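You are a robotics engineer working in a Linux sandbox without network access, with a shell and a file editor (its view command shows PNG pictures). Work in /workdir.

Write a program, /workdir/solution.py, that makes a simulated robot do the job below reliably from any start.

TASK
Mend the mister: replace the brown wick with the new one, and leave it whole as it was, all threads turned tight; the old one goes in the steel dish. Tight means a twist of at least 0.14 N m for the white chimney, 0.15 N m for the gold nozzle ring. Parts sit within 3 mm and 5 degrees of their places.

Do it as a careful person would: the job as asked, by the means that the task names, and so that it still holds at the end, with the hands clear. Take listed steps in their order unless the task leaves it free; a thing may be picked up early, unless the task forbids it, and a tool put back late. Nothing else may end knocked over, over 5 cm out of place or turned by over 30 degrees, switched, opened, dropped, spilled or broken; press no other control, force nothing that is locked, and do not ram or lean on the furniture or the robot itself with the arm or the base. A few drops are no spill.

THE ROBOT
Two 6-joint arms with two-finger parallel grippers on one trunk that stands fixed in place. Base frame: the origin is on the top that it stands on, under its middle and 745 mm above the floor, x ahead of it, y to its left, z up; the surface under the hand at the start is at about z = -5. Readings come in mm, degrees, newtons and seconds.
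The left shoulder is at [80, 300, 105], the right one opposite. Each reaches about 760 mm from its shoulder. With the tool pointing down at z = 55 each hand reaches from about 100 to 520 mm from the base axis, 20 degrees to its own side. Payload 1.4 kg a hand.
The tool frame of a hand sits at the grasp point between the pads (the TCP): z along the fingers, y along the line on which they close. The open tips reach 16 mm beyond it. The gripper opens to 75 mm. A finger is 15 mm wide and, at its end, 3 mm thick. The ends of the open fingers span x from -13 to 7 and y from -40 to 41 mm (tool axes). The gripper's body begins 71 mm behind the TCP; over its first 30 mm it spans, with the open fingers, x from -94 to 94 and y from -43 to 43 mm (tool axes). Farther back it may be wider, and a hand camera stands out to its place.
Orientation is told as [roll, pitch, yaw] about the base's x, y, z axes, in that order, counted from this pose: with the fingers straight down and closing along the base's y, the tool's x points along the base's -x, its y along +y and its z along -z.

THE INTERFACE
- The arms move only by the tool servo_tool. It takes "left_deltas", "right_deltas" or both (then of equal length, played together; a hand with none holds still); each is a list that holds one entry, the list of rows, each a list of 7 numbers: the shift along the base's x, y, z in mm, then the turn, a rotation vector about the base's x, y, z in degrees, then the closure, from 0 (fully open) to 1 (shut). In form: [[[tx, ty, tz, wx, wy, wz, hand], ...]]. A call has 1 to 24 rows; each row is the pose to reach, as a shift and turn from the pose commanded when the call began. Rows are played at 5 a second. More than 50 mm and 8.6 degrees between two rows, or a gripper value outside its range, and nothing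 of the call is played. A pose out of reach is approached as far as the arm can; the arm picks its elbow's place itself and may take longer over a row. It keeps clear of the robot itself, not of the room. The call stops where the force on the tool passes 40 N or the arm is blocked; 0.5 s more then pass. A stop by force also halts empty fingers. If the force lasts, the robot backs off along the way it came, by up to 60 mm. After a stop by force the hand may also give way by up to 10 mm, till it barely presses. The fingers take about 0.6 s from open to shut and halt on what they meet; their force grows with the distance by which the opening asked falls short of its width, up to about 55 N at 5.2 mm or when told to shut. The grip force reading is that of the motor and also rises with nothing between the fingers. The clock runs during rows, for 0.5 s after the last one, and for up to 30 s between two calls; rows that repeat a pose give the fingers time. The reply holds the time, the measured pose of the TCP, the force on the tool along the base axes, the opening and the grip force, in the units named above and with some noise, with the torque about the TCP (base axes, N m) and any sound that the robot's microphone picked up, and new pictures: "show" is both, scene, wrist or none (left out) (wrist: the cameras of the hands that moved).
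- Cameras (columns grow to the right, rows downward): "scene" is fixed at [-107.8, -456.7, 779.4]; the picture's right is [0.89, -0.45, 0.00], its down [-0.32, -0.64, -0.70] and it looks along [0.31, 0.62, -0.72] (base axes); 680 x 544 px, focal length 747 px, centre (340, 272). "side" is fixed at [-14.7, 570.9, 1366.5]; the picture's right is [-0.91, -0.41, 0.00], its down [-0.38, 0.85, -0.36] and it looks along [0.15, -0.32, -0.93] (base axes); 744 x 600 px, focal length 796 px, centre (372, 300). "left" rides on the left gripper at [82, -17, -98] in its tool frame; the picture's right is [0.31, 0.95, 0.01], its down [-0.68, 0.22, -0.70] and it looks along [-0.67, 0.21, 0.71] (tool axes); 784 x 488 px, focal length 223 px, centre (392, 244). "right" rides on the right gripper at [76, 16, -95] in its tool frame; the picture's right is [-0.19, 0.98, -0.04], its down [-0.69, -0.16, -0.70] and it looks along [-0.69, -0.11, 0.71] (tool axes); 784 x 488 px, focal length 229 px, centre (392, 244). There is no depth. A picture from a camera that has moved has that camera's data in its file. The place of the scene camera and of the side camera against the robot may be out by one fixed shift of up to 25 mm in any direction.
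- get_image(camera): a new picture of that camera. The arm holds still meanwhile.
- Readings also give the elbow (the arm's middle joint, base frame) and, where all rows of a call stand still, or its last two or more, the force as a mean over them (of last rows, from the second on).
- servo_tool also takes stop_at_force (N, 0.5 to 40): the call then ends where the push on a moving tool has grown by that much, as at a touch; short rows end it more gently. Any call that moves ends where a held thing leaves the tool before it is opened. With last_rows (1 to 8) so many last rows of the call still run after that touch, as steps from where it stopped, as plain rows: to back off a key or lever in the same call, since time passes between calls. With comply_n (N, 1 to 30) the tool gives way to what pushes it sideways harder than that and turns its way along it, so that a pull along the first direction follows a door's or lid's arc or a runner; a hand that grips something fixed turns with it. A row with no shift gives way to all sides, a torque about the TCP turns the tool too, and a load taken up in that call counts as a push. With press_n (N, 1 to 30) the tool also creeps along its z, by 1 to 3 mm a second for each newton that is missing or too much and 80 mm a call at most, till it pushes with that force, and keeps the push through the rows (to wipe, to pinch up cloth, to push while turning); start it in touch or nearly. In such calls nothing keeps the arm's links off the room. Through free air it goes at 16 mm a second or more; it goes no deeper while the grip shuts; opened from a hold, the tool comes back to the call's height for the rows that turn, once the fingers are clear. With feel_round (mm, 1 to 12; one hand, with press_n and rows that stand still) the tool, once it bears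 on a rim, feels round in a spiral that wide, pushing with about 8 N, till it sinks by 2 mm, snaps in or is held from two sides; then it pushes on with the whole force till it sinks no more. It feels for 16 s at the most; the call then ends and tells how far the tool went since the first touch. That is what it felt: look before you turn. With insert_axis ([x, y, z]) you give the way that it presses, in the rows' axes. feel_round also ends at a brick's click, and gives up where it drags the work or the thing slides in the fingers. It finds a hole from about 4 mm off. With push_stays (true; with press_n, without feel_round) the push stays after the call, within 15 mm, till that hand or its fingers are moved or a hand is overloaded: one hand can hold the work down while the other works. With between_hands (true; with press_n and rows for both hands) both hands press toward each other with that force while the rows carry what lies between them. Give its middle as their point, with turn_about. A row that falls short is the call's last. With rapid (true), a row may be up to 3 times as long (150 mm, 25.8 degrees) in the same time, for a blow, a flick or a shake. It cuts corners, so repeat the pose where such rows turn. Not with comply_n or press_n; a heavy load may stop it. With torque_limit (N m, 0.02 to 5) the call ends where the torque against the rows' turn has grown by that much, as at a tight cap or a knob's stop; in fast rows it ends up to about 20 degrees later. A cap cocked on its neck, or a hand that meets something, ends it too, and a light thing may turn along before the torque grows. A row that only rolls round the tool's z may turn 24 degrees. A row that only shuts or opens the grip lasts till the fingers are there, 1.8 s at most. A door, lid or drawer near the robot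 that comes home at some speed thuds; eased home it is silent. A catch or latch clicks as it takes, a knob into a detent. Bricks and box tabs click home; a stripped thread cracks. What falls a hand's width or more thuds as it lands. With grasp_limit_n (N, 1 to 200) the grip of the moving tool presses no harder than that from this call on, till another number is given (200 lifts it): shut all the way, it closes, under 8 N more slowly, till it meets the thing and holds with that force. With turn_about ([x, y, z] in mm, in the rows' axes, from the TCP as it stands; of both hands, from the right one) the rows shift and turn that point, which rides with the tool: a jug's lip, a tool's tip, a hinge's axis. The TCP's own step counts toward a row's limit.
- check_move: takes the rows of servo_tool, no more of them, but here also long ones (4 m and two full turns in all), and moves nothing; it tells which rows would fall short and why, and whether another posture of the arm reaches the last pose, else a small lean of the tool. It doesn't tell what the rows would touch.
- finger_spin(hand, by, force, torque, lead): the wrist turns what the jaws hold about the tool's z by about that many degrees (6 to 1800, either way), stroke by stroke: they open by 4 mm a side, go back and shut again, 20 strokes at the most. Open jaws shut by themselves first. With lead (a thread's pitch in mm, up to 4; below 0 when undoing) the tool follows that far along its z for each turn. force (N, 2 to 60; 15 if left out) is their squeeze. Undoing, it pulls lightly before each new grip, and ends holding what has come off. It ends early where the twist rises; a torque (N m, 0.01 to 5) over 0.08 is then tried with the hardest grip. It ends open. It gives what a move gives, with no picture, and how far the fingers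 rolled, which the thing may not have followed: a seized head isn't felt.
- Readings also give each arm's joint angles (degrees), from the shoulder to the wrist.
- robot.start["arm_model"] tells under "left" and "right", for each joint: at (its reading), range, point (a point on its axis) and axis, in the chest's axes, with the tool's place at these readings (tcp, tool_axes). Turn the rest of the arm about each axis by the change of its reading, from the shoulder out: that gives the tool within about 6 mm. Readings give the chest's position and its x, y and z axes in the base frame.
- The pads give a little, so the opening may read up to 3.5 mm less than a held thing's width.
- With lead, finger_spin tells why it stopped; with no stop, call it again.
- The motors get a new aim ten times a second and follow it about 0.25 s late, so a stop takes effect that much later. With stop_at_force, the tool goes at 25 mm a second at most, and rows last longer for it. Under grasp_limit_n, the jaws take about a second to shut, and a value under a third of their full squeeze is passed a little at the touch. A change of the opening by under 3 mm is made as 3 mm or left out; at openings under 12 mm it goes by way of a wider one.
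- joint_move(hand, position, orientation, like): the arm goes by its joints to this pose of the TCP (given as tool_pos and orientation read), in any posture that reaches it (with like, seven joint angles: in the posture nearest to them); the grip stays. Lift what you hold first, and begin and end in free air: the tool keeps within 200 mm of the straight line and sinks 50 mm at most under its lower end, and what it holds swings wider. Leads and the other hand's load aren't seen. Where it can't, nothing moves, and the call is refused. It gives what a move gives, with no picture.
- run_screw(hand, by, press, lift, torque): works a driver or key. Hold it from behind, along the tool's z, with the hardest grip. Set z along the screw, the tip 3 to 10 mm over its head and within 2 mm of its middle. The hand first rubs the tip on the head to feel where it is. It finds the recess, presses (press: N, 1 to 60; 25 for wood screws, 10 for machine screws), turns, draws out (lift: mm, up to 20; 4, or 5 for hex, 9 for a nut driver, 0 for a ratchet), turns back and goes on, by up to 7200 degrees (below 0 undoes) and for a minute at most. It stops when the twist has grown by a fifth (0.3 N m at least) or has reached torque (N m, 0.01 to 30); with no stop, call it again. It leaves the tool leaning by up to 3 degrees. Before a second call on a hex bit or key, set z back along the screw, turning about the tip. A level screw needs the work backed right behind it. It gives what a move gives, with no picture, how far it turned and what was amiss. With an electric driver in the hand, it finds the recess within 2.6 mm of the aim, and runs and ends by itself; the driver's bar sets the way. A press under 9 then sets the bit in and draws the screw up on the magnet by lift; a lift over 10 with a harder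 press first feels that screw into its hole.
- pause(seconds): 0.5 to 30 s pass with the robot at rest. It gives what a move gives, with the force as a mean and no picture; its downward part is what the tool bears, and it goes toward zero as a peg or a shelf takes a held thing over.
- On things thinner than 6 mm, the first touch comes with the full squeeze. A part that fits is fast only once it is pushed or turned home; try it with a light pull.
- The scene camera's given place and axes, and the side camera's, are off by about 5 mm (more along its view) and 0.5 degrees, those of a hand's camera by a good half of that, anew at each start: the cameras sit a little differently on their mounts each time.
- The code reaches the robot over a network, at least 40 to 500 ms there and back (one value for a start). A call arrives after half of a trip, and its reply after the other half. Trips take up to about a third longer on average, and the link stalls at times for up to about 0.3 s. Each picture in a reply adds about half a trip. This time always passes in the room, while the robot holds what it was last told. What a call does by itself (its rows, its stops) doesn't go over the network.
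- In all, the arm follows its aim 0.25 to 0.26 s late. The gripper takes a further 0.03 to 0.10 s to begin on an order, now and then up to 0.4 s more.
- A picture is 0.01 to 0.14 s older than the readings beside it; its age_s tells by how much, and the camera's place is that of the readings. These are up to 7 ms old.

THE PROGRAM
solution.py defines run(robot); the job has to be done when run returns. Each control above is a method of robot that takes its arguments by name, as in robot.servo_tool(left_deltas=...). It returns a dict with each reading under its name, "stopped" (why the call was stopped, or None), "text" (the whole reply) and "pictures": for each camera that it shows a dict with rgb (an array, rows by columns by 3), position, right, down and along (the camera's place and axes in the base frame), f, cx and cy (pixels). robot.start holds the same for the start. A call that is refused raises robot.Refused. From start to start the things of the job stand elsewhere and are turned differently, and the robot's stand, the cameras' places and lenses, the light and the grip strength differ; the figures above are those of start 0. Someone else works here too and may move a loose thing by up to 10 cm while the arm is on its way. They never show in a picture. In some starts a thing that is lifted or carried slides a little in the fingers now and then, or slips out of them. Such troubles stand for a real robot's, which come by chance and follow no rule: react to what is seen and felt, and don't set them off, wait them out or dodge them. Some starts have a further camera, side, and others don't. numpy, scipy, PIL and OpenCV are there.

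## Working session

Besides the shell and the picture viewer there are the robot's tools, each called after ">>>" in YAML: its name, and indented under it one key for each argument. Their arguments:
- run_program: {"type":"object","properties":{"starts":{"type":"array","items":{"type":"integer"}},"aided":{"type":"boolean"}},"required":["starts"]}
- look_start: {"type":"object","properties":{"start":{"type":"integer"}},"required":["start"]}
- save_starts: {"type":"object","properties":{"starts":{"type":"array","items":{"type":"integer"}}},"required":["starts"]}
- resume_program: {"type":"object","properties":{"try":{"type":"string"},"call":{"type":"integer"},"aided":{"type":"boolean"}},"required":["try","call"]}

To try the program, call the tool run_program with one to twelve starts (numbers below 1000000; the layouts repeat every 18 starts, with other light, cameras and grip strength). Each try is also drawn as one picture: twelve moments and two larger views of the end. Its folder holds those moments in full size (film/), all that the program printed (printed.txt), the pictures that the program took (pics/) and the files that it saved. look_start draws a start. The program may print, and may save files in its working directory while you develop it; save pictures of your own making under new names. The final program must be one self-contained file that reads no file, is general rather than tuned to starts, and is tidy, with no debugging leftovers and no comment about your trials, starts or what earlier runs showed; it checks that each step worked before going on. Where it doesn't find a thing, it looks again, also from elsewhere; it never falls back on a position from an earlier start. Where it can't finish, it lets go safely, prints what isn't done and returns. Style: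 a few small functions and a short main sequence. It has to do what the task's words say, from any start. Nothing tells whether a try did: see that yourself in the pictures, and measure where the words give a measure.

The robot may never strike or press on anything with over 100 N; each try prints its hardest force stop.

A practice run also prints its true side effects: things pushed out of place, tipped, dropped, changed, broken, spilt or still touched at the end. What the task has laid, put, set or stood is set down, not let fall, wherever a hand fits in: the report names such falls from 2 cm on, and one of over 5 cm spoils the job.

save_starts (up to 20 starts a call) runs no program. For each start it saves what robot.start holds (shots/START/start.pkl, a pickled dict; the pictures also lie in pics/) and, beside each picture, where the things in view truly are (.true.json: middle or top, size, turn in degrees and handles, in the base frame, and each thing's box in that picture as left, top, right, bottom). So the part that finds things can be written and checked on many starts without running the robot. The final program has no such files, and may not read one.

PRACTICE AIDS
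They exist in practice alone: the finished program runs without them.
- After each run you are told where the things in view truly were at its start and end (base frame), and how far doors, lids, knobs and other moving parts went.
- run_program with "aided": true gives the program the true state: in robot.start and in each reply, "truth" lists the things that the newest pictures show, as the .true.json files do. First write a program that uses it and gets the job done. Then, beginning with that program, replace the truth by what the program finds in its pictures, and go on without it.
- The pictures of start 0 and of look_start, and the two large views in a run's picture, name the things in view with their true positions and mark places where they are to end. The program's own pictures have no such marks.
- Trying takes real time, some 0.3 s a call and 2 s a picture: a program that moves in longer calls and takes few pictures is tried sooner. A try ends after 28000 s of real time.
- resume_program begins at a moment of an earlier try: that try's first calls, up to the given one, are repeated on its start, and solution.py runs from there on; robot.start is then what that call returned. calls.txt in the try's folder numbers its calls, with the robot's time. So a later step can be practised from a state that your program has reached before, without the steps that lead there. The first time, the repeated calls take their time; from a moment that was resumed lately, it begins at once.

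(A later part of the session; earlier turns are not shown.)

View /workdir/m1.png

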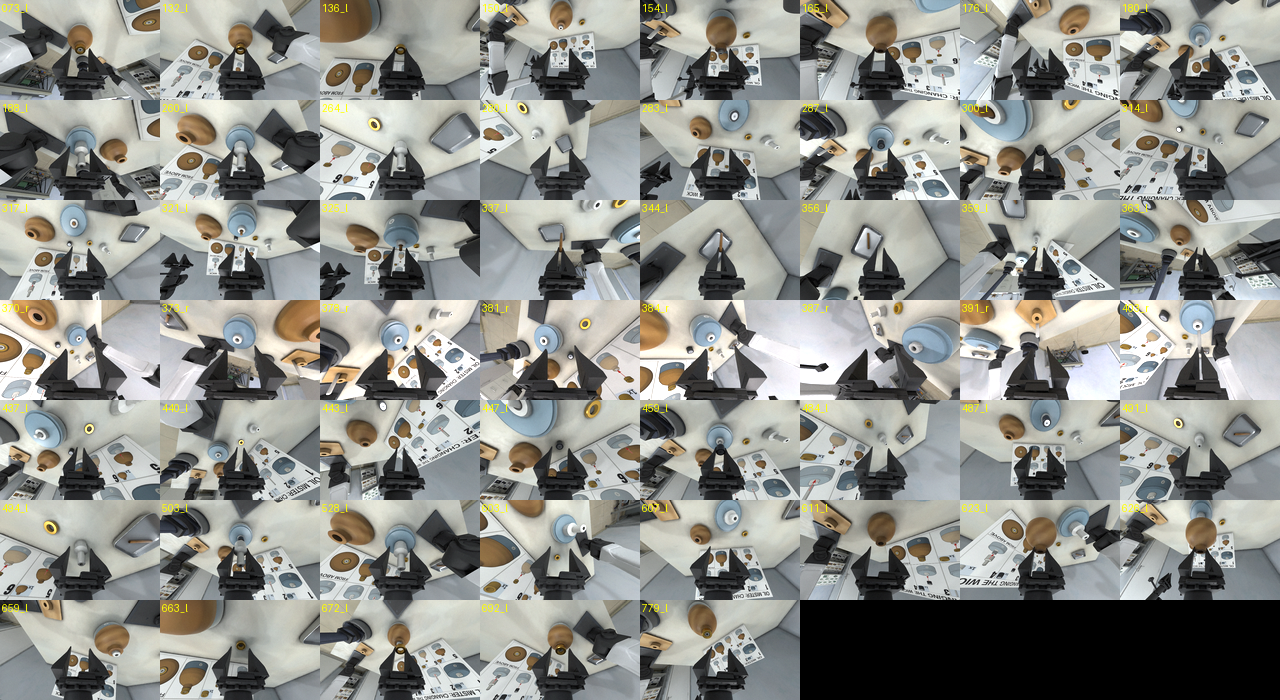

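>>> run_program:
  starts: [199,201,202,205,206,209]

```text
start 199: the program ran to its end; ended at 1271 s after 731 calls; force stops 0; side effects: none; picture: runs/046_start199/film.png
truly, at the start (base frame, mm): mister tank middle [295.0, 314.0, 31.0], turned -177.0 degrees; new wick middle [-22.0, 198.0, 44.0], turned 163.0 degrees; wooden cover middle [295.0, 314.0, 89.0], turned -177.0 degrees; white chimney middle [295.0, 314.0, 97.0], turned -177.0 degrees; gold nozzle ring middle [295.0, 314.0, 138.0], turned -177.0 degrees; mist dish top [574.0, 295.0, 0.0], turned -151.0 degrees; mister leaflet middle [351.0, -59.0, 129.0], turned -151.0 degrees; steel dish middle [574.0, 295.0, 7.0], turned -151.0 degrees
truly, at the end (base frame, mm): mister tank middle [294.0, 314.0, 31.0], turned -178.0 degrees; new wick middle [294.0, 314.0, 47.0], turned -100.0 degrees; wooden cover middle [294.0, 314.0, 89.0], turned -165.0 degrees; white chimney middle [294.0, 314.0, 97.0], turned -178.0 degrees; gold nozzle ring middle [209.0, 70.0, 13.0], turned 169.0 degrees; brown wick middle [591.0, 281.0, 6.0], turned -50.0 degrees; mist dish top [574.0, 295.0, 0.0], turned -151.0 degrees; mister leaflet middle [351.0, -59.0, 129.0], turned -151.0 degrees; steel dish middle [574.0, 295.0, 7.0], turned -151.0 degrees
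Stopped: the nozzle ring does not go on. Not done: fit the nozzle ring.

start 201: the program ran to its end; ended at 1328 s after 757 calls; force stops 0; side effects: none; picture: runs/046_start201/film.png
truly, at the start (base frame, mm): mister tank middle [202.0, 157.0, 32.0], turned -68.0 degrees; new wick middle [151.0, -194.0, 45.0], turned 158.0 degrees; wooden cover middle [202.0, 157.0, 90.0], turned -68.0 degrees; white chimney middle [202.0, 157.0, 98.0], turned -68.0 degrees; gold nozzle ring middle [202.0, 157.0, 139.0], turned -68.0 degrees; mist dish top [171.0, 442.0, 3.0], turned -81.0 degrees; mister leaflet middle [431.0, 157.0, 131.0], turned -92.0 degrees; steel dish middle [171.0, 442.0, 10.0], turned -81.0 degrees; wick stand middle [170.0, -186.0, 16.0], turned -79.0 degrees
truly, at the end (base frame, mm): mister tank middle [201.0, 156.0, 32.0], turned -70.0 degrees; new wick middle [202.0, 156.0, 48.0], turned -85.0 degrees; wooden cover middle [202.0, 156.0, 90.0], turned -93.0 degrees; white chimney middle [201.0, 156.0, 98.0], turned 119.0 degrees; gold nozzle ring middle [201.0, 156.0, 139.0], turned 143.0 degrees; brown wick middle [173.0, 466.0, 8.0], turned -143.0 degrees; mist dish top [170.0, 444.0, 3.0], turned -81.0 degrees; wick stand middle [170.0, -186.0, 16.0], turned -79.0 degrees; mister leaflet middle [431.0, 157.0, 131.0], turned -92.0 degrees; steel dish middle [170.0, 444.0, 10.0], turned -81.0 degrees

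start 202: the program ran to its end; ended at 1146 s after 738 calls; force stops 0; side effects: none; picture: runs/046_start202/film.png
truly, at the start (base frame, mm): mister tank middle [140.0, -49.0, 30.0], turned -86.0 degrees; new wick middle [213.0, -210.0, 43.0], turned -36.0 degrees; wooden cover middle [140.0, -49.0, 86.0], turned -86.0 degrees; white chimney middle [140.0, -49.0, 93.0], turned -86.0 degrees; gold nozzle ring middle [140.0, -49.0, 132.0], turned -86.0 degrees; mist dish top [184.0, 400.0, 2.0], turned -99.0 degrees; mister leaflet middle [487.0, 91.0, 130.0], turned -101.0 degrees; wick stand middle [198.0, -227.0, 15.0], turned -95.0 degrees; steel dish middle [184.0, 400.0, 8.0], turned -99.0 degrees
truly, at the end (base frame, mm): mister tank middle [140.0, -51.0, 30.0], turned -90.0 degrees; new wick middle [140.0, -51.0, 46.0], turned 79.0 degrees; wooden cover middle [140.0, -51.0, 86.0], turned -76.0 degrees; white chimney middle [140.0, -51.0, 93.0], turned -154.0 degrees; gold nozzle ring middle [140.0, -51.0, 132.0], turned -161.0 degrees; brown wick middle [195.0, 415.0, 7.0], turned 6.0 degrees; mist dish top [184.0, 401.0, 2.0], turned -99.0 degrees; mister leaflet middle [487.0, 91.0, 130.0], turned -101.0 degrees; wick stand middle [198.0, -227.0, 15.0], turned -95.0 degrees; steel dish middle [184.0, 401.0, 8.0], turned -99.0 degrees

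start 205: the program ran to its end; ended at 1217 s after 717 calls; force stops 0; side effects: none; picture: runs/046_start205/film.png
truly, at the start (base frame, mm): mister tank middle [349.0, 330.0, 31.0], turned 177.0 degrees; new wick middle [137.0, 166.0, 43.0], turned -106.0 degrees; wooden cover middle [349.0, 330.0, 85.0], turned 177.0 degrees; white chimney middle [349.0, 330.0, 92.0], turned 177.0 degrees; gold nozzle ring middle [349.0, 330.0, 130.0], turned 177.0 degrees; mist dish top [647.0, 317.0, 3.0], turned -179.0 degrees; mister leaflet middle [479.0, -58.0, 132.0], turned -155.0 degrees; steel dish middle [647.0, 317.0, 10.0], turned -179.0 degrees; wick stand middle [132.0, 148.0, 15.0], turned -135.0 degrees
truly, at the end (base frame, mm): mister tank middle [349.0, 323.0, 31.0], turned 169.0 degrees; new wick middle [349.0, 323.0, 46.0], turned -103.0 degrees; wooden cover middle [350.0, 323.0, 85.0], turned 175.0 degrees; white chimney middle [349.0, 323.0, 92.0], turned -166.0 degrees; gold nozzle ring middle [349.0, 323.0, 130.0], turned 109.0 degrees; brown wick middle [669.0, 331.0, 8.0], turned 52.0 degrees; mist dish top [648.0, 317.0, 3.0], turned -178.0 degrees; mister leaflet middle [479.0, -58.0, 132.0], turned -155.0 degrees; steel dish middle [648.0, 317.0, 10.0], turned -178.0 degrees; wick stand middle [132.0, 147.0, 15.0], turned -135.0 degrees

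start 206: the program ran to its end; ended at 1241 s after 752 calls; force stops 0; side effects: none; picture: runs/046_start206/film.png
truly, at the start (base frame, mm): mister tank middle [112.0, 81.0, 28.0], turned -130.0 degrees; new wick middle [-39.0, -88.0, 39.0], turned 15.0 degrees; wooden cover middle [112.0, 81.0, 81.0], turned -130.0 degrees; white chimney middle [112.0, 81.0, 88.0], turned -130.0 degrees; gold nozzle ring middle [112.0, 81.0, 126.0], turned -130.0 degrees; mist dish top [211.0, 494.0, 0.0], turned -133.0 degrees; steel dish middle [211.0, 494.0, 7.0], turned -133.0 degrees; mister leaflet middle [314.0, 3.0, 129.0], turned -117.0 degrees; wick stand middle [-43.0, -111.0, 12.0], turned -106.0 degrees
truly, at the end (base frame, mm): mister tank middle [109.0, 85.0, 28.0], turned -125.0 degrees; new wick middle [109.0, 85.0, 43.0], turned 24.0 degrees; wooden cover middle [109.0, 85.0, 81.0], turned -143.0 degrees; white chimney middle [109.0, 85.0, 88.0], turned -57.0 degrees; gold nozzle ring middle [109.0, 85.0, 126.0], turned -2.0 degrees; brown wick middle [200.0, 527.0, 5.0], turned -62.0 degrees; mist dish top [215.0, 496.0, 0.0], turned -133.0 degrees; mister leaflet middle [314.0, 3.0, 129.0], turned -117.0 degrees; steel dish middle [215.0, 496.0, 7.0], turned -133.0 degrees

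start 209: the program ran to its end; ended at 1387 s after 877 calls; force stops 0; side effects: none; picture: runs/046_start209/film.png
truly, at the start (base frame, mm): mister tank middle [193.0, 202.0, 27.0], turned -145.0 degrees; new wick middle [26.0, 136.0, 39.0], turned -176.0 degrees; wooden cover middle [193.0, 202.0, 81.0], turned -145.0 degrees; white chimney middle [193.0, 202.0, 88.0], turned -145.0 degrees; gold nozzle ring middle [193.0, 202.0, 126.0], turned -145.0 degrees; mist dish top [628.0, 164.0, -1.0], turned -169.0 degrees; mister leaflet middle [376.0, -90.0, 128.0], turned -176.0 degrees; steel dish middle [628.0, 164.0, 6.0], turned -169.0 degrees; wick stand middle [11.0, 118.0, 12.0], turned -160.0 degrees
truly, at the end (base frame, mm): mister tank middle [189.0, 199.0, 27.0], turned -149.0 degrees; new wick middle [189.0, 199.0, 42.0], turned 4.0 degrees; wooden cover middle [189.0, 199.0, 81.0], turned -142.0 degrees; white chimney middle [189.0, 199.0, 88.0], turned -48.0 degrees; gold nozzle ring middle [189.0, 199.0, 126.0], turned -4.0 degrees; brown wick middle [605.0, 157.0, 4.0], turned 89.0 degrees; mist dish top [629.0, 164.0, -1.0], turned -169.0 degrees; mister leaflet middle [376.0, -90.0, 128.0], turned -176.0 degrees; steel dish middle [629.0, 164.0, 6.0], turned -169.0 degrees
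```

```bash
cd /workdir && cmp solution.py solution_045.py && ls runs | tail -15 && cat runs/046_start199/printed.txt | tail -30 && ls runs/046_start199/pics | wc -l && wc -l src/*.py
```

```text
044_start187
044_start188
044_start191
045_start192
045_start193
045_start194
045_start195
045_start196
045_start197
046_start199
046_start201
046_start202
046_start205
046_start206
046_start209
Stopped: the nozzle ring does not go on. Not done: fit the nozzle ring.
214
   91 src/a_head.py
  172 src/b_shapes.py
  246 src/c_vision.py
  167 src/d_arm.py
  274 src/e_hand.py
  448 src/f_find.py
  634 src/g_job.py
 2032 total
```

```bash
cd /workdir && cat src/g_job.py
```

```text
# ---------------------------------------------------------------- taking and setting down

TIP = np.array([0.0, 0.0, 15.0])  # between the fingertips, in the tool frame


@dataclass(frozen=True)
class Grip:
    """How a part is handled; lengths at scale 1."""
    tips: float  # the height on the standing part to which the fingertips reach down
    lying: float  # the height at which it is taken when it does not stand
    squeeze: float
    tilts: tuple  # leans of the tool against the standing part, the best first
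    press: float = 0  # on a thread: the push that keeps the tank from turning along
    proud: float = 0  # on a thread: how far above its seat the part rests before it is turned


GRIPS = {WICK: Grip(64.5, 70, 15, (30, 20, 10, 0, 40)),
         HEAD: Grip(65.5, 74, 25, (0, 15, 30, 45)),
         CHIMNEY: Grip(70, 101, 200, (0, 12, 24), 16, 5),
         COVER: Grip(105, 110, 200, (25, 32, 18, 10)),
         RING: Grip(121.3, 124.5, 200, (0, 15, 30), 12, 2.7)}
GRIPS[OLD_WICK] = GRIPS[WICK]


def grip_width(thing):
    """The width of the top part of a thing where it is taken."""
    shape = thing.shapes[-1]
    return 2 * thing.scale * shape.radius_at(GRIPS[shape].tips if thing.stands else GRIPS[shape].lying)


def in_fingers(thing, tilt):
    """The top part of a thing as it should lie in the tool frame."""
    shape, axis = thing.shapes[-1], rot([0, tilt, 0]) @ -UP
    if thing.stands:
        return thing.part.placed(GRIPS[shape].tips, TIP + [min(tilt / 6, 5), 0, 0], axis)
    return thing.part.placed(GRIPS[shape].lying, TIP - 0.27 * shape.radius * UP, axis)


def align(held, turn, goal):
    """The tool pose nearest to `turn` that brings a body in the tool frame to the pose of another."""
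    turn = swing(turn @ held.axis, goal.axis) @ turn
    return goal.origin - turn @ held.origin, turn


def stances(hand, held, goal, rise, skip):
    """Ways to do so: (cost, tool axes, joint poses `rise` higher and there), the best first."""
    way = bearing(goal.axis)
    turns = (rot(heading(way + 90) * angle(UP, goal.axis)) @ rot(UP * (way + np.arange(0, 360, 10))[:, None])
             @ swing(DOWN @ held.axis, UP) @ DOWN)
    p = goal.origin - turns @ held.origin
    (q, miss), (above, short) = (hand.arm.solve(p + up * UP, turns, hand.limits) for up in (0, rise))
    gaps = np.minimum(hand.clearance(q, skip, low=True), hand.clearance(above, skip, low=True))
    cost = (np.interp(gaps, (-5, 0, 20, 45), (80, 8.5, 2.5, 0))
            + short / 3 + (q[:, 5] / 70) ** 2 + length(above - hand.q) / 200)
    roll, most = np.abs(turns[:, 2, 1]), 0.45
    if not goal.stands:
        cost, most = cost + 25 * roll, 0.5 * grip_width(goal) / hand.width
    good = (roll < most) & (miss < 0.5) & (short < (20 if COVER in held.shapes else 9)) & (gaps > -5)
    return [(cost[i], turns[i], (above[i], q[i])) for i in np.argsort(cost) if good[i]]


def depth_in(thing):
    """How far the top part of a thing has to rise to be clear of the rest."""
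    *rest, shape = thing.shapes
    return thing.scale * (max([s.top for s in rest] + [shape.foot]) - shape.foot)


def headroom(thing):
    """How far it is lifted before it travels."""
    return depth_in(thing) + 14 + 0.3 * thing.shapes[-1].radius


def lift(things, name):
    """The same for a named thing, which may hang on the mister."""
    thing, mister = things[name], things["mister"]
    hangs = thing is not mister and length((thing.middle - mister.origin)[:2]) < thing.shapes[-1].radius + 10
    return headroom(thing) + hangs * (mister.top[2] - thing.lowest)


def grasps(hand, name, for_mister):
    """Ways to take the top part of a thing: (cost, tool axes, joint poses, part in the tool frame, thing).

    A wick or ring that lies may be taken by either end, which then counts as its top.
    """
    things, ways = hand.room.things, []
    thing, mister, shape = things[name], things["mister"], things[name].shapes[-1]
    skip = [name] + ["stand"] * (name != "mister" and bool(length(thing.middle - things["stand"].foot) < 110))
    ends, rise = [thing], thing.scale * shape.radius + 25
    if thing.stands:
        rise = max(lift(things, name), thing.scale * (shape.top - GRIPS[shape].tips) + 14)
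        tilts = (0,) if name == "mister" and GRIPS[shape].press else GRIPS[shape].tilts
    elif thing.axis[2] < -0.5:
        tilts = (145, -145, 155, -155)
    else:
        tilts = (55, -55, 62, -62, 68, -68, 80, -80, 90, -90, 100, -100, 112, -112, 125, -125)
        ends += [thing.pointed(-thing.axis)] * (shape in (WICK, OLD_WICK, RING))
    for (rank, tilt), end in product(enumerate(tilts), ends):
        held = in_fingers(end, tilt)
        if for_mister:
            rank += (stances(hand, held, mister, headroom(mister.plus(shape)), ["mister"]) + [(40,)])[0][0]
        ways += [(cost + rank, turn, q, held, end) for cost, turn, q in stances(hand, held, end, rise, skip)]
    return sorted(ways, key=lambda way: way[0])


def open_for(hand, thing):
    hand.open(grip_width(thing) + (12 if hand.balked else 26))


def reach_for(hand, name, for_mister=False):
    """Bring the open fingers round the top part of a thing; returns the part as it should lie in them."""
    things = hand.room.things
    open_for(hand, things[name])
    for _ in range(4):
        ways = grasps(hand, name, for_mister)
        _, turn, _, held, things[name] = ways[hand.travel([way[2] for way in ways])]
        moved = fit_thing(hand.view(), hand, name)
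        if moved is not None and moved < 15:
            p, turn = align(held, turn, things[name])
            hand.glide(np.r_[p[:2], hand.p[2]], turn, 2)
            hand.glide(p + (4 if things[name].stands else 9) * UP, turn, 2)
            return held
        find_again(hand, name)
    raise Failed(f"the {name} could not be reached")


def clasp(hand, name, held):
    """Centre the fingers on the top part of a thing and shut them; returns whether they hold it."""
    things, turn, grip = hand.room.things, hand.turn, GRIPS[held.shapes[0]]
    on_side = abs(things[name].axis[2]) < 0.5
    for _ in range(3):
        if fit_thing(hand.view(), hand, name, unsure_top=name == "mister" and grip.press) is None:
            return False
        p, turn = align(held, turn, things[name])
        miss = length((p - hand.p)[:2])
        hand.glide(p + 3 * on_side * UP, turn)
        if miss < 4:
            break
    if on_side:
        lower(hand, p, turn, 1)
    hand.shut(grip.squeeze)
    return -4 < hand.width - grip_width(things[name]) < 2.5


def pull_off(hand, name):
    """Lift the clasped top part clear of the rest of a thing. Returns False if a thread still holds it."""
    hand.ease()
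    things, p, turn = hand.room.things, hand.p, hand.turn
    rise, thing = lift(things, name) + 4, things.pop(name)
    part, grip = hand.in_tool(thing.part), GRIPS[thing.shapes[-1]]
    part = part.placed(grip.lying, part.at(grip.lying) * [1, 0, 1], unit(part.axis * [1, 0, 1]))
    hand.held, hand.held_width = part, hand.width
    if thing.rest.shapes:
        things[name] = thing.rest
    if name == "mister" and grip.press:
        hand.glide(p + 10 * UP, turn, 2)
        rest = locate(hand.view(), thing.rest.shifted(4 * UP), (2, 2, 8), 1.5, [hand.load])[1]
        if rest.origin[2] - thing.origin[2] > 5:
            lower(hand, p, turn, 1)
            things[name] = thing
            return False
        hand.held = hand.held.shifted(grip.proud * part.scale * part.axis)
    hand.move(hand.line(p + rise * UP, turn, 5))
    return True


def take(hand, name, for_mister=False):
    """Grasp and lift the top part of a thing. Returns False if a thread still holds it."""
    for _ in range(3):
        if clasp(hand, name, reach_for(hand, name, for_mister)):
            return pull_off(hand, name)
        let_go(hand)
    raise Failed(f"the fingers did not get hold of the {name}")


def let_go(hand, over=None):
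    """Open the fingers and lift them off a body."""
    hand.open(min(hand.width + 24, 75))
    hand.move(hand.line(hand.p + (max(over.top[2] - hand.p[2], 0) + 35 if over else 45) * UP, hand.turn, 10))


def fit_held(hand, view):
    """Update how the held part lies in the fingers."""
    firm = locate(view, hand.load, (1.5, 0.7, 1.5), 1.5, axes=hand.turn)
    slid = locate(view, hand.load, (6, 1, 6), 8, axes=hand.turn)
    share, body = slid if slid[0] > firm[0] + 0.08 else firm
    if share > 0.4:
        hand.held = hand.in_tool(body)


def lower(hand, p, turn, beyond=8):
    """Go down to a pose and a little beyond, till the hand bears on something. Returns the way left to the pose."""
    start, free, lag = hand.p[2], hand.read("ft_force")[2], 0.0
    for _ in range(60):
        z = hand.p[2]
        step = np.clip(min(z - p[2] - 5, start - z - 8), 2, 10)
        hand.play(hand.line(np.r_[p[:2], z - step], turn, 2.6), stop_at_force=12)
        lag, left = max(0.8 * lag + min(step - z + hand.p[2], 2.5), 0), hand.p[2] - p[2]
        if hand.read("ft_force")[2] - free > (5.5 if left < 3 else 12) or lag > 5 or left < -beyond:
            break
    hand.ease(free)
    return left


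def free_spots(hand, radius):
    """Places on the table with room for a part, the best first."""
    room = hand.room
    spots = hand.arm.base + grid(*[np.arange(-450, 451, 15)] * 2, [room.table])
    gaps = np.minimum(np.min([room.distance(spots + z * UP) for z in (10, 80)], 0), room.dish.beyond(spots)) - radius
    inside, reach = room.top.depth(spots), length(spots - hand.arm.base)
    cost = (np.maximum(75 - gaps, 0) + 0.12 * length(spots - room.things["mister"].origin) + 0.2 * np.abs(reach - 270)
            + np.maximum(radius + 50 - inside, 0) + 0.4 * np.maximum(radius + 90 - room.dish.beyond(spots), 0))
    order = np.argsort(cost)
    return spots[order[((gaps > 12) & (inside > 20 + radius / 3) & (reach < 460))[order]]]


def ways_to_park(hand, held):
    """Ways to stand a part on the table: (cost, tool axes, joint poses, the part there), the best first."""
    shape, ways = held.shapes[0], []
    spots = free_spots(hand, shape.radius * held.scale)
    for rank, spot in enumerate(spots[::1 + min(len(spots) // 40, 4)]):
        if rank >= 40 and len(ways) > 5:
            break
        goal = held.placed(shape.foot, spot, UP)
        ways += [(cost + 0.25 * rank, turn, q, goal) for cost, turn, q in stances(hand, held, goal, 30, [])[:2]]
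    return sorted(ways, key=lambda way: way[0])


def park(hand):
    """Stand the held part on the table, leaving room for the cover."""
    things, shape = hand.room.things, hand.held.shapes[0]
    if COVER in things["mister"].shapes:
        things.update({"room": way[3] for way in ways_to_park(hand, in_fingers(things["mister"], 25))[:1]})
    ways = ways_to_park(hand, hand.held)
    things.pop("room", None)
    _, turn, _, goal = ways[hand.travel([way[2] for way in ways])]
    fit_held(hand, hand.view())
    p, turn = align(hand.held, turn, goal)
    hand.glide(p + 8 * UP, turn, 3)
    lower(hand, p, turn, 14)
    things[shape.name] = part = hand.load.placed(shape.foot, hand.load.foot, UP)
    let_go(hand, part)


def aim(hand, deeper):
    """Hold the part just over its place on the mister. Returns the tool's pose there, or None if the mister is gone.

    `deeper` is how much lower the part is, along the camera's line of sight, than it looks.
    """
    things, shape = hand.room.things, hand.held.shapes[0]
    whole = things["mister"].plus(shape)
    ways = stances(hand, hand.held, whole, headroom(whole), ["mister"])
    turn = ways[hand.travel([way[2] for way in ways])][1]
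    for gap in (10, 5):
        view = hand.view()
        fit_held(hand, view)
        if shape is not COVER and fit_thing(view, hand, "mister") is None:
            return None
        p, turn = align(hand.held, turn, things["mister"])
        ray = view.eye - things["mister"].top
        p += deeper * ray / ray[2]
        hand.glide(p + (depth_in(whole) + gap) * UP, turn, spot=hand.held.foot)
    return p, turn


def slide_home(hand, p, turn, depth):
    """Lower the held part into its place; returns whether it went in."""
    shape = hand.held.shapes[0]
    if shape is not WICK:
        return lower(hand, p + GRIPS[shape].proud * hand.held.scale * UP, turn) < 3.5
    if lower(hand, p + (depth + 3) * UP, turn, 14) > -10:
        return False
    hand.shut(4)  # held lightly, the wick swivels to follow the bore
    lower(hand, p, turn, 0)
    return True


def put_on(hand):
    """Bring the held part to its place on the mister, without letting go."""
    things, shape = hand.room.things, hand.held.shapes[0]
    depth, deeper = depth_in(things["mister"].plus(shape)), 0.0
    if shape is COVER:
        find_again(hand, "mister")
    for attempt in range(7):
        pose = aim(hand, deeper)
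        if pose:
            p, turn = pose
            if slide_home(hand, p, turn, depth):
                things["mister"], hand.held = things["mister"].plus(shape), None
                return
            early = hand.p[2] - p[2] - depth
            deeper += early * (abs(early) < 7)
            hand.move(hand.line(p + (depth + 20) * UP, turn, 5))
        if attempt % 2 or not pose:
            find_again(hand, "mister")
    raise Failed(f"the {shape.name} does not go on")


def ways_to_lay(hand, places, level, inside):
    """Tool poses that hold the load about on its side, just above a level, the best first.

    `inside` tells for the load's two ends how well they lie within bounds.
    """
    held, n = hand.held, len(places)
    turns, spare = random_turns(n, 38) @ DOWN, np.maximum(RANDOM.normal(0, 12, n), 0)
    halves, steep = turns @ (held.top - held.middle), np.abs(turns @ held.axis)[:, 2]
    fall = np.abs(halves[:, 2]) + spare
    middles = np.c_[places[:, :2], level + held.shapes[0].radius * held.scale * np.sqrt(1 - steep ** 2) + fall]
    p, within = middles - turns @ held.middle, inside(middles + halves, middles - halves)
    p, turns, fall, steep, within = (x[(within > 14) & (fall < 40)] for x in (p, turns, fall, steep, within))
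    (q, miss), (above, short) = (hand.arm.solve(p + up * UP, turns, hand.limits) for up in (0, 45))
    gaps = np.minimum(hand.clearance(q, low=True), hand.clearance(above))
    fingers = (hand.arm.balls(q, gripper_balls(hand.width, hand.camera)[:8])[:, -8:] @ [0, 0, 1, -1]).min(1) - level
    cost = (np.maximum(fall, 11) + 40 * np.maximum(steep - 0.35, 0) + 0.8 * np.maximum(18 - gaps, 0)
            + 0.3 * np.maximum(30 - within, 0) + short + np.maximum(6 - fingers, 0))
    good = (miss < 0.5) & (gaps > 3) & (fingers > 0)
    return [(p[i], turns[i], (above[i], q[i])) for i in np.argsort(cost) if good[i]]


def lay(hand, p, turn):
    hand.glide(p + 10 * UP, turn, 3)
    lower(hand, p, turn, 4)
    hand.open(hand.width + 10)
    hand.move(hand.line(hand.p + 60 * UP, hand.turn, 8))


def lay_in_dish(hand):
    room = hand.room
    if not meet_dish(hand, room.dish.centre, 6):
        raise Failed("the dish is not to be seen")
    fit_held(hand, hand.view())
    for _ in range(3):
        dish = room.dish
        ways = ways_to_lay(hand, dish.centre + RANDOM.normal(0, 18, (6000, 3)), room.table + DISH_FLOOR,
                           lambda top, foot: -np.maximum(dish.beyond(top), dish.beyond(foot)))
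        p, turn, _ = ways[hand.travel([way[2] for way in ways])]
        fit_dish(hand.view(), hand, dish.centre)
        if length(room.dish.centre - dish.centre) < 14:
            break
    lay(hand, p + room.dish.centre - dish.centre, turn)


def lies_handy(hand, part):
    """Whether a part, once it has come down on its side, can be taken so that it can be stood up."""
    part = part.pointed(leaning(100, bearing(part.axis)))
    part = part.shifted((hand.room.table - part.lowest) * UP)
    return any(cost < 10 for tilt in (55, -55) for cost, *_ in stances(hand, in_fingers(part, tilt), part, 45, []))


def lay_handy(hand):
    """Lay the held part on its side, its top towards the arm, for a better grip."""
    spots = np.resize(free_spots(hand, 30)[:300], (12000, 3))
    ways = ways_to_lay(hand, spots, hand.room.table,
                       lambda top, foot: 60 * (unit(top - foot) * unit(hand.arm.base - foot)).sum(1))
    ways = [*islice((way for way in ways[:300] if lies_handy(hand, hand.held.moved(way[1], way[0]))), 4), *ways]
    p, turn, _ = ways[hand.travel([way[2] for way in ways])]
    part = hand.load
    lay(hand, p, turn)
    find_loose(hand, part.shapes[0], part.middle)


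def set_down(hand):
    """Stand the held part on the table or, if it is a wick or held unsuitably for that, lay it there."""
    if hand.held.shapes[0] not in (WICK, OLD_WICK):
        with suppress(NoWay):
            return park(hand)
    lay_handy(hand)


# ---------------------------------------------------------------- threads

def stroke_range(hand):
    """The tool's axes at the clockwise end of the widest free turn about the mister, and that turn's size."""
    mister = hand.room.things["mister"]
    turns = rot(UP * (bearing(mister.origin - hand.arm.base) + np.arange(-110, 111, 5))[:, None]) @ DOWN
    q, miss = hand.arm.solve(mister.origin - turns @ in_fingers(mister, 0).origin, turns, hand.limits)
    gaps = hand.clearance(q, ["mister"]) * (miss < 0.5) * (np.abs(q[:, 5]) < 108)
    for margin in (18, 28, 40, 10):
        runs = [(min(np.argmin(np.r_[gaps[i:], 0] > margin) - 1, 35), i) for i in range(len(gaps))]
        steps, first = max(runs, key=lambda run: (run[0], -abs(run[1] + run[0] / 2 - 22)))
        if steps >= 8 and (gaps[first:first + steps + 1].min() > 40 or hand.allows(q[first:first + steps + 1:2])):
            return turns[first], 5 * steps
    raise Failed("there is no room to turn the hand")


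def spin(hand, by, step=7.5, **options):
    """Turn the tool about the vertical through its fingertips."""
    angles = np.linspace(0, by, 2 + int(abs(by) / step))[1:, None]
    turns, roll = rot(UP * angles) @ hand.turn, hand.arm.chain(hand.q[None])[3][0, 5, 2] * np.eye(6)[5]
    path = hand.arm.solve(hand.p + hand.turn @ TIP - turns @ TIP, turns, hand.limits, hand.q + angles * roll)[0]
    return hand.play(path, **options)


def regrip(hand, clockwise):
    """Clasp the mister's top part anew, at the start of a stroke, and bear down. Returns the stroke's size."""
    things = hand.room.things
    held = in_fingers(things["mister"], 0)
    for _ in range(3):
        open_for(hand, things["mister"])
        turn, size = stroke_range(hand)
        p, turn = align(held, rot(UP * size * clockwise) @ turn, things["mister"])
        if length(hand.p - p) > 15 or angle(hand.turn[:, 2], -UP) > 6:
            let_go(hand, things["mister"])
            reach_for(hand, "mister")
            continue
        hand.move(hand.line(p + 2 * UP, hand.turn))
        now, then = ((bearing(-axes[:, 0]) - bearing(p - hand.arm.base) + 180) % 360 for axes in (hand.turn, turn))
        spin(hand, then - now)
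        hand.glide(p, turn, 2)
        if clasp(hand, "mister", held):
            hand.servo(np.zeros((3, 6)), press_n=GRIPS[held.shapes[0]].press)
            return size
        let_go(hand, things["mister"])
        reach_for(hand, "mister")
    raise Failed(f"the fingers did not get hold of the {held.shapes[0].name}")


def unscrew(hand):
    """Undo the mister's top part and lift it off."""
    shape, turned = reach_for(hand, "mister").shapes[0], 0
    while turned < 2200:
        size = regrip(hand, False)
        jammed = spin(hand, size, press_n=GRIPS[shape].press, **({"torque_limit": 0.3} if turned > 100 else {}))
        turned += size
        if (jammed or turned > 950) and pull_off(hand, "mister"):
            return
    raise Failed(f"the {shape.name} does not come off")


def tighten(hand, size, press):
    """Turn on in small steps while the twist rises; returns whether it is tight, and the twist as read."""
    twists = [0.0]
    while size > 0 and (len(twists) < 10 or twists[-1] > 0.15):
        step = 2.5 if twists[-1] > 0.18 or len(twists) == 1 else 5
        spin(hand, -step, press_n=press)
        twists.append(hand.read("ft_torque")[2])
        if twists[-1] > 0.45 or min(twists[-2:]) > 0.31:
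            return True, twists[-1]
        size -= step
    return False, twists[-1]


def screw_down(hand):
    """Turn the mister's top part till it is tight, and let go. Returns False if it got tight too soon: it is cocked."""
    shape = hand.room.things["mister"].shapes[-1]
    press, snug, tight, turned = GRIPS[shape].press, False, False, 0
    hand.room.loose.discard(shape)
    for _ in range(40):
        size = regrip(hand, True)
        before = hand.turn
        if snug:
            tight, twist = tighten(hand, size, press + 4)
            snug = twist > 0.15
        else:
            snug = spin(hand, -size, 7.5 if turned < 300 else 4, press_n=press, torque_limit=0.14)
        turned += length(rotvec(hand.turn @ before.T))
        if tight:
            let_go(hand, hand.room.things["mister"])
            return turned > 400
        if turned > 2200:
            break
    raise Failed(f"the {shape.name} does not get tight")


# ---------------------------------------------------------------- checks and mishaps

def sits(view, mister, slack=3.5):
    """Whether the mister's top part shows within some millimetres of its place."""
    rest = locate(view, mister.rest, (3, 3, 2), 1, [mister.part])[1]
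    seat = rest.plus(mister.shapes[-1]).part
    share, part = locate(view, seat, (2, 2, slack), 2.5, [rest])
    return share > FOUND and length(part.middle - seat.middle) < slack and angle(part.axis, UP) < 5


def seen_in_place(hand):
    mister, used = hand.room.things["mister"], []
    return any(sits(hand.look_at(mister.part.middle, 60, 170, used, ["mister"]), mister) for _ in range(3))


def find_dropped(hand):
    """Find a part that slipped: back in its seat, or loose."""
    things, lost, shape, used = hand.room.things, hand.load, hand.held.shapes[0], []
    let_go(hand)
    for _ in range(2 if length((things["mister"].origin - lost.middle)[:2]) < 70 + shape.radius else 0):
        bare, things["mister"] = things["mister"], things["mister"].plus(shape)
        view = hand.look_at(bare.top, 60, 190, used, ["mister"])
        fit_thing(view, hand, "mister", 30)
        if sits(view, things["mister"], 4 + 1.3 * GRIPS[shape].proud):
            hand.room.loose.add(shape)
            return
        things["mister"] = bare
        fit_thing(view, hand, "mister", 30)
    if shape is WICK and length((things["stand"].origin - lost.middle)[:2]) < 30:
        things["stand"] = things["stand"].plus(WICK)
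        find_again(hand, "stand")
    else:
        find_loose(hand, shape, lost.middle)


def wick_in_dish(hand):
    room, used = hand.room, []
    for _ in range(3):
        view = hand.look_at(room.dish.centre, 70, 200, used)
        if any(room.dish.beyond(spot) < -5 for _, spot in warm_spots(view, room.table + 10, 9)):
            return True
    return False


def hand_for(hand, *places):
    """The hand to work at some places: this one, unless the other reaches them much better."""
    def strain(h):
        flat = np.multiply(places, [1, 1, 0])
        behind_trunk = np.maximum(85 - rod_distance(0 * UP, h.arm.base, flat), 0)
        return max(length(flat - h.arm.base) + 5 * behind_trunk) + 400 * h.balked

    if strain(hand) < max(strain(hand.other) + 60, 520):
        return hand
    hand.rise()
    return call_in(hand.other)


@contextmanager
def working(hand, *places):
    """Lends the hand that suits the places. What it cannot deliver is set down, what slips is found again."""
    survey(hand)
    worker = hand_for(hand, *places)
    try:
        try:
            yield worker
        except Bumped:
            worker.move(worker.line(worker.p + 50 * UP, worker.turn))
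            if not survey(worker):
                raise
            if worker.held:
                set_down(worker)
        except NoWay:
            hand.room.air.extent += 15  # the next attempt may venture a little farther
            if not worker.held:
                raise
            set_down(worker)
        hand.balked = hand.other.balked = 0
    except NoWay:
        if worker.held:
            raise
        worker.balked += 1
    except Slipped:
        find_dropped(worker)
    if worker is not hand:
        worker.rise()


# ---------------------------------------------------------------- the job

def take_off(hand, shape):
    """Take the mister's top part off and stand it on the table."""
    things = hand.room.things
    for _ in range(6):
        name = shape.name if shape.name in things else "mister"
        with working(hand, things[name].middle) as worker:
            screwed = name == "mister" and GRIPS[shape].press and shape not in hand.room.loose
            if screwed or not take(worker, name):
                unscrew(worker)
            set_down(worker)
        part = things.get(shape.name)
        if part and things["mister"].local(part.middle)[0] > TANK.radius + shape.radius + 6:
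            return
    raise Failed(f"the {shape.name} could not be taken off")


def discard(hand, wick):
    """Take the wick out and lay it in the dish."""
    room, things = hand.room, hand.room.things
    for _ in range(6):
        name = wick.name if wick.name in things else "mister"
        with working(hand, things[name].middle, room.dish.centre) as worker:
            take(worker, name)
            lay_in_dish(worker)
            if not wick_in_dish(worker):
                find_loose(worker, wick, room.dish.centre)
        if wick.name in things and room.dish.beyond(things[wick.name].middle) < 0:
            del things[wick.name]
        if wick.name not in things and wick not in things["mister"].shapes:
            return
    raise Failed(f"the {wick.name} did not get into the dish")


def put_back(hand, shape):
    """Put a part on the mister, screw it down if it has a thread, and see that it sits."""
    things, threaded = hand.room.things, GRIPS[shape].press > 0
    for _ in range(8):
        if shape not in things["mister"].shapes:
            name = shape.name if shape.name in things else "stand"
            with working(hand, things[name].middle, things["mister"].origin) as worker:
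                take(worker, name, True)
                put_on(worker)
                if not threaded or worker is not hand:
                    let_go(worker, things["mister"])
        if shape in things["mister"].shapes:
            if (not threaded or screw_down(hand)) and seen_in_place(hand):
                return
            take_off(hand, shape)
    raise Failed(f"the {shape.name} does not sit")


def give_up(hands):
    """Set down what is held and lift the hands clear, as far as that is possible."""
    for hand in hands:
        if hand.held:
            with suppress(Exception):
                set_down(hand)
        if hand.home is not None:
            with suppress(Exception):
                let_go(hand)
                hand.rise()


JOB = ((take_off, RING), (take_off, COVER), (take_off, CHIMNEY), (take_off, HEAD), (discard, OLD_WICK),
       (put_back, WICK), (put_back, HEAD), (put_back, CHIMNEY), (put_back, COVER), (put_back, RING))
WORDS = {take_off: "take off the {}", discard: "lay the {} in the dish", put_back: "fit the {}"}


def run(robot):
    room, to_do = Room(), list(JOB)
    left, right = hands = [Hand(robot, side, room) for side in ("left", "right")]
    left.other, right.other = right, left
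    try:
        hand = explore(robot, hands)
        for step, shape in JOB:
            step(hand, shape)
            to_do.pop(0)
        hand.rise()
    except Exception as trouble:
        undone = [WORDS[step].format(shape.name) for step, shape in to_do] or ["lift the hand clear"]
        print(f"Stopped: {trouble}. Not done: {', '.join(undone)}.")
        give_up(hands)
```

View /workdir/runs/046_start199/film.png

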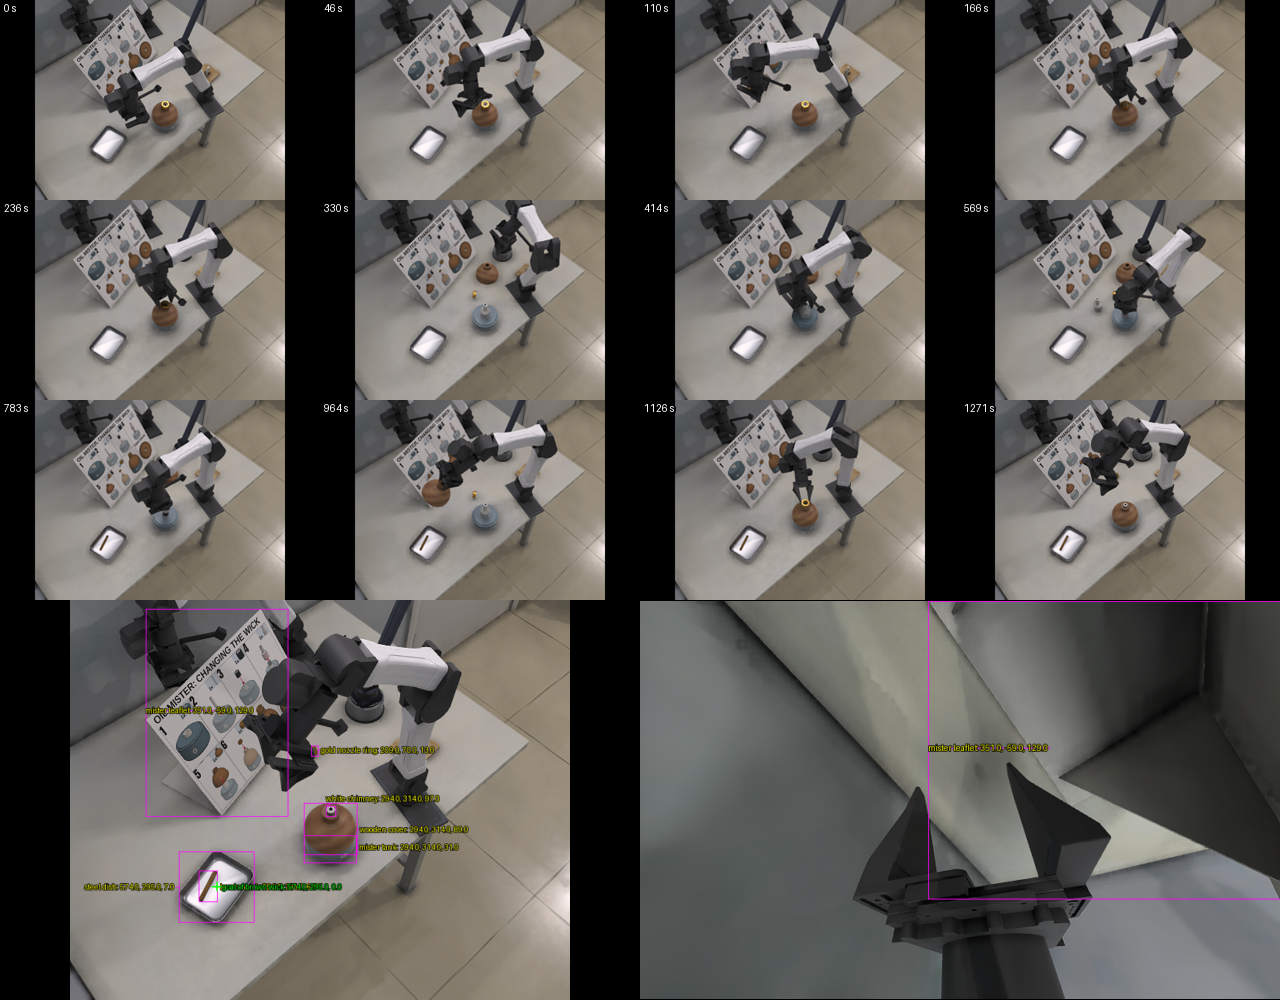

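```bash
cd /workdir && ls runs/046_start199/pics | grep png | tr '\n' ' '; cat t9.py; ls runs/046_start199 runs/046_start199/film
```

```text
000_left.png 000_right.png 000_scene.png 000_side.png 007_left.png 011_left.png 015_left.png 020_left.png 024_left.png 028_left.png 032_left.png 036_left.png 041_left.png 045_left.png 050_left.png 057_left.png 072_left.png 087_left.png 099_left.png 110_left.png 122_left.png 136_left.png 145_left.png 149_left.png 152_left.png 156_left.png 160_left.png 168_left.png 179_left.png 184_left.png 190_left.png 204_left.png 219_left.png 230_left.png 242_left.png 253_left.png 261_left.png 267_left.png 279_left.png 282_left.png 287_left.png 290_left.png 300_left.png 312_left.png 315_left.png 319_left.png 322_left.png 330_left.png 331_left.png 335_left.png 349_left.png 352_left.png 355_left.png 359_left.png 364_left.png 372_left.png 375_left.png 403_left.png 406_left.png 409_left.png 413_left.png 417_left.png 428_left.png 430_left.png 452_left.png 455_left.png 458_left.png 461_left.png 465_left.png 469_left.png 476_left.png 478_left.png 498_left.png 509_left.png 523_left.png 537_left.png 545_left.png 562_left.png 565_left.png 569_left.png 572_left.png 583_left.png 586_left.png 590_left.png 618_left.png 622_left.png 624_left.png 634_left.png 637_left.png 652_left.png 657_left.png 672_left.png 675_left.png 679_left.png 692_left.png 695_left.png 708_left.png 711_left.png 716_left.png 729_left.png 732_left.png 743_left.png 747_left.png 750_left.png 775_left.png 779_left.png 782_left.png import glob,json,sys,numpy as np
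from PIL import Image,ImageDraw
for k,run in enumerate(sys.argv[1:]):
    F=[f for f in sorted(glob.glob(f'runs/{run}/pics/*.png')) if '/000_' not in f]; keep=[];last=None
    for f in F[12:]:
        j=json.load(open(f[:-3]+'json')); p=np.array(next(v for a,v in j.items() if 'pos' in a),float); p*=1000 if np.abs(p).max()<3 else 1
        if last is None or np.linalg.norm(p-last)>45: keep.append(f)
        last=p
    W,H,C=160,100,8; M=Image.new('RGB',(W*C,H*(-(-len(keep)//C))))
    for i,f in enumerate(keep):
        im=Image.open(f).convert('RGB').resize((W,H),Image.LANCZOS).point(lambda x:min(255,int(x*1.5))); ImageDraw.Draw(im).text((2,2),f.split('/')[-1][:5],fill='yellow'); M.paste(im,(i%C*W,i//C*H))
    M.save(f'm{k+1}.png'); print(run,len(keep))
runs/046_start199:
calls.txt
film
film.png
pics
printed.txt
solution.py

runs/046_start199/film:
00_0s.png
01_46s.png
02_110s.png
03_166s.png
04_236s.png
05_330s.png
06_414s.png
07_569s.png
08_783s.png
09_964s.png
10_1126s.png
11_1271s.png
```

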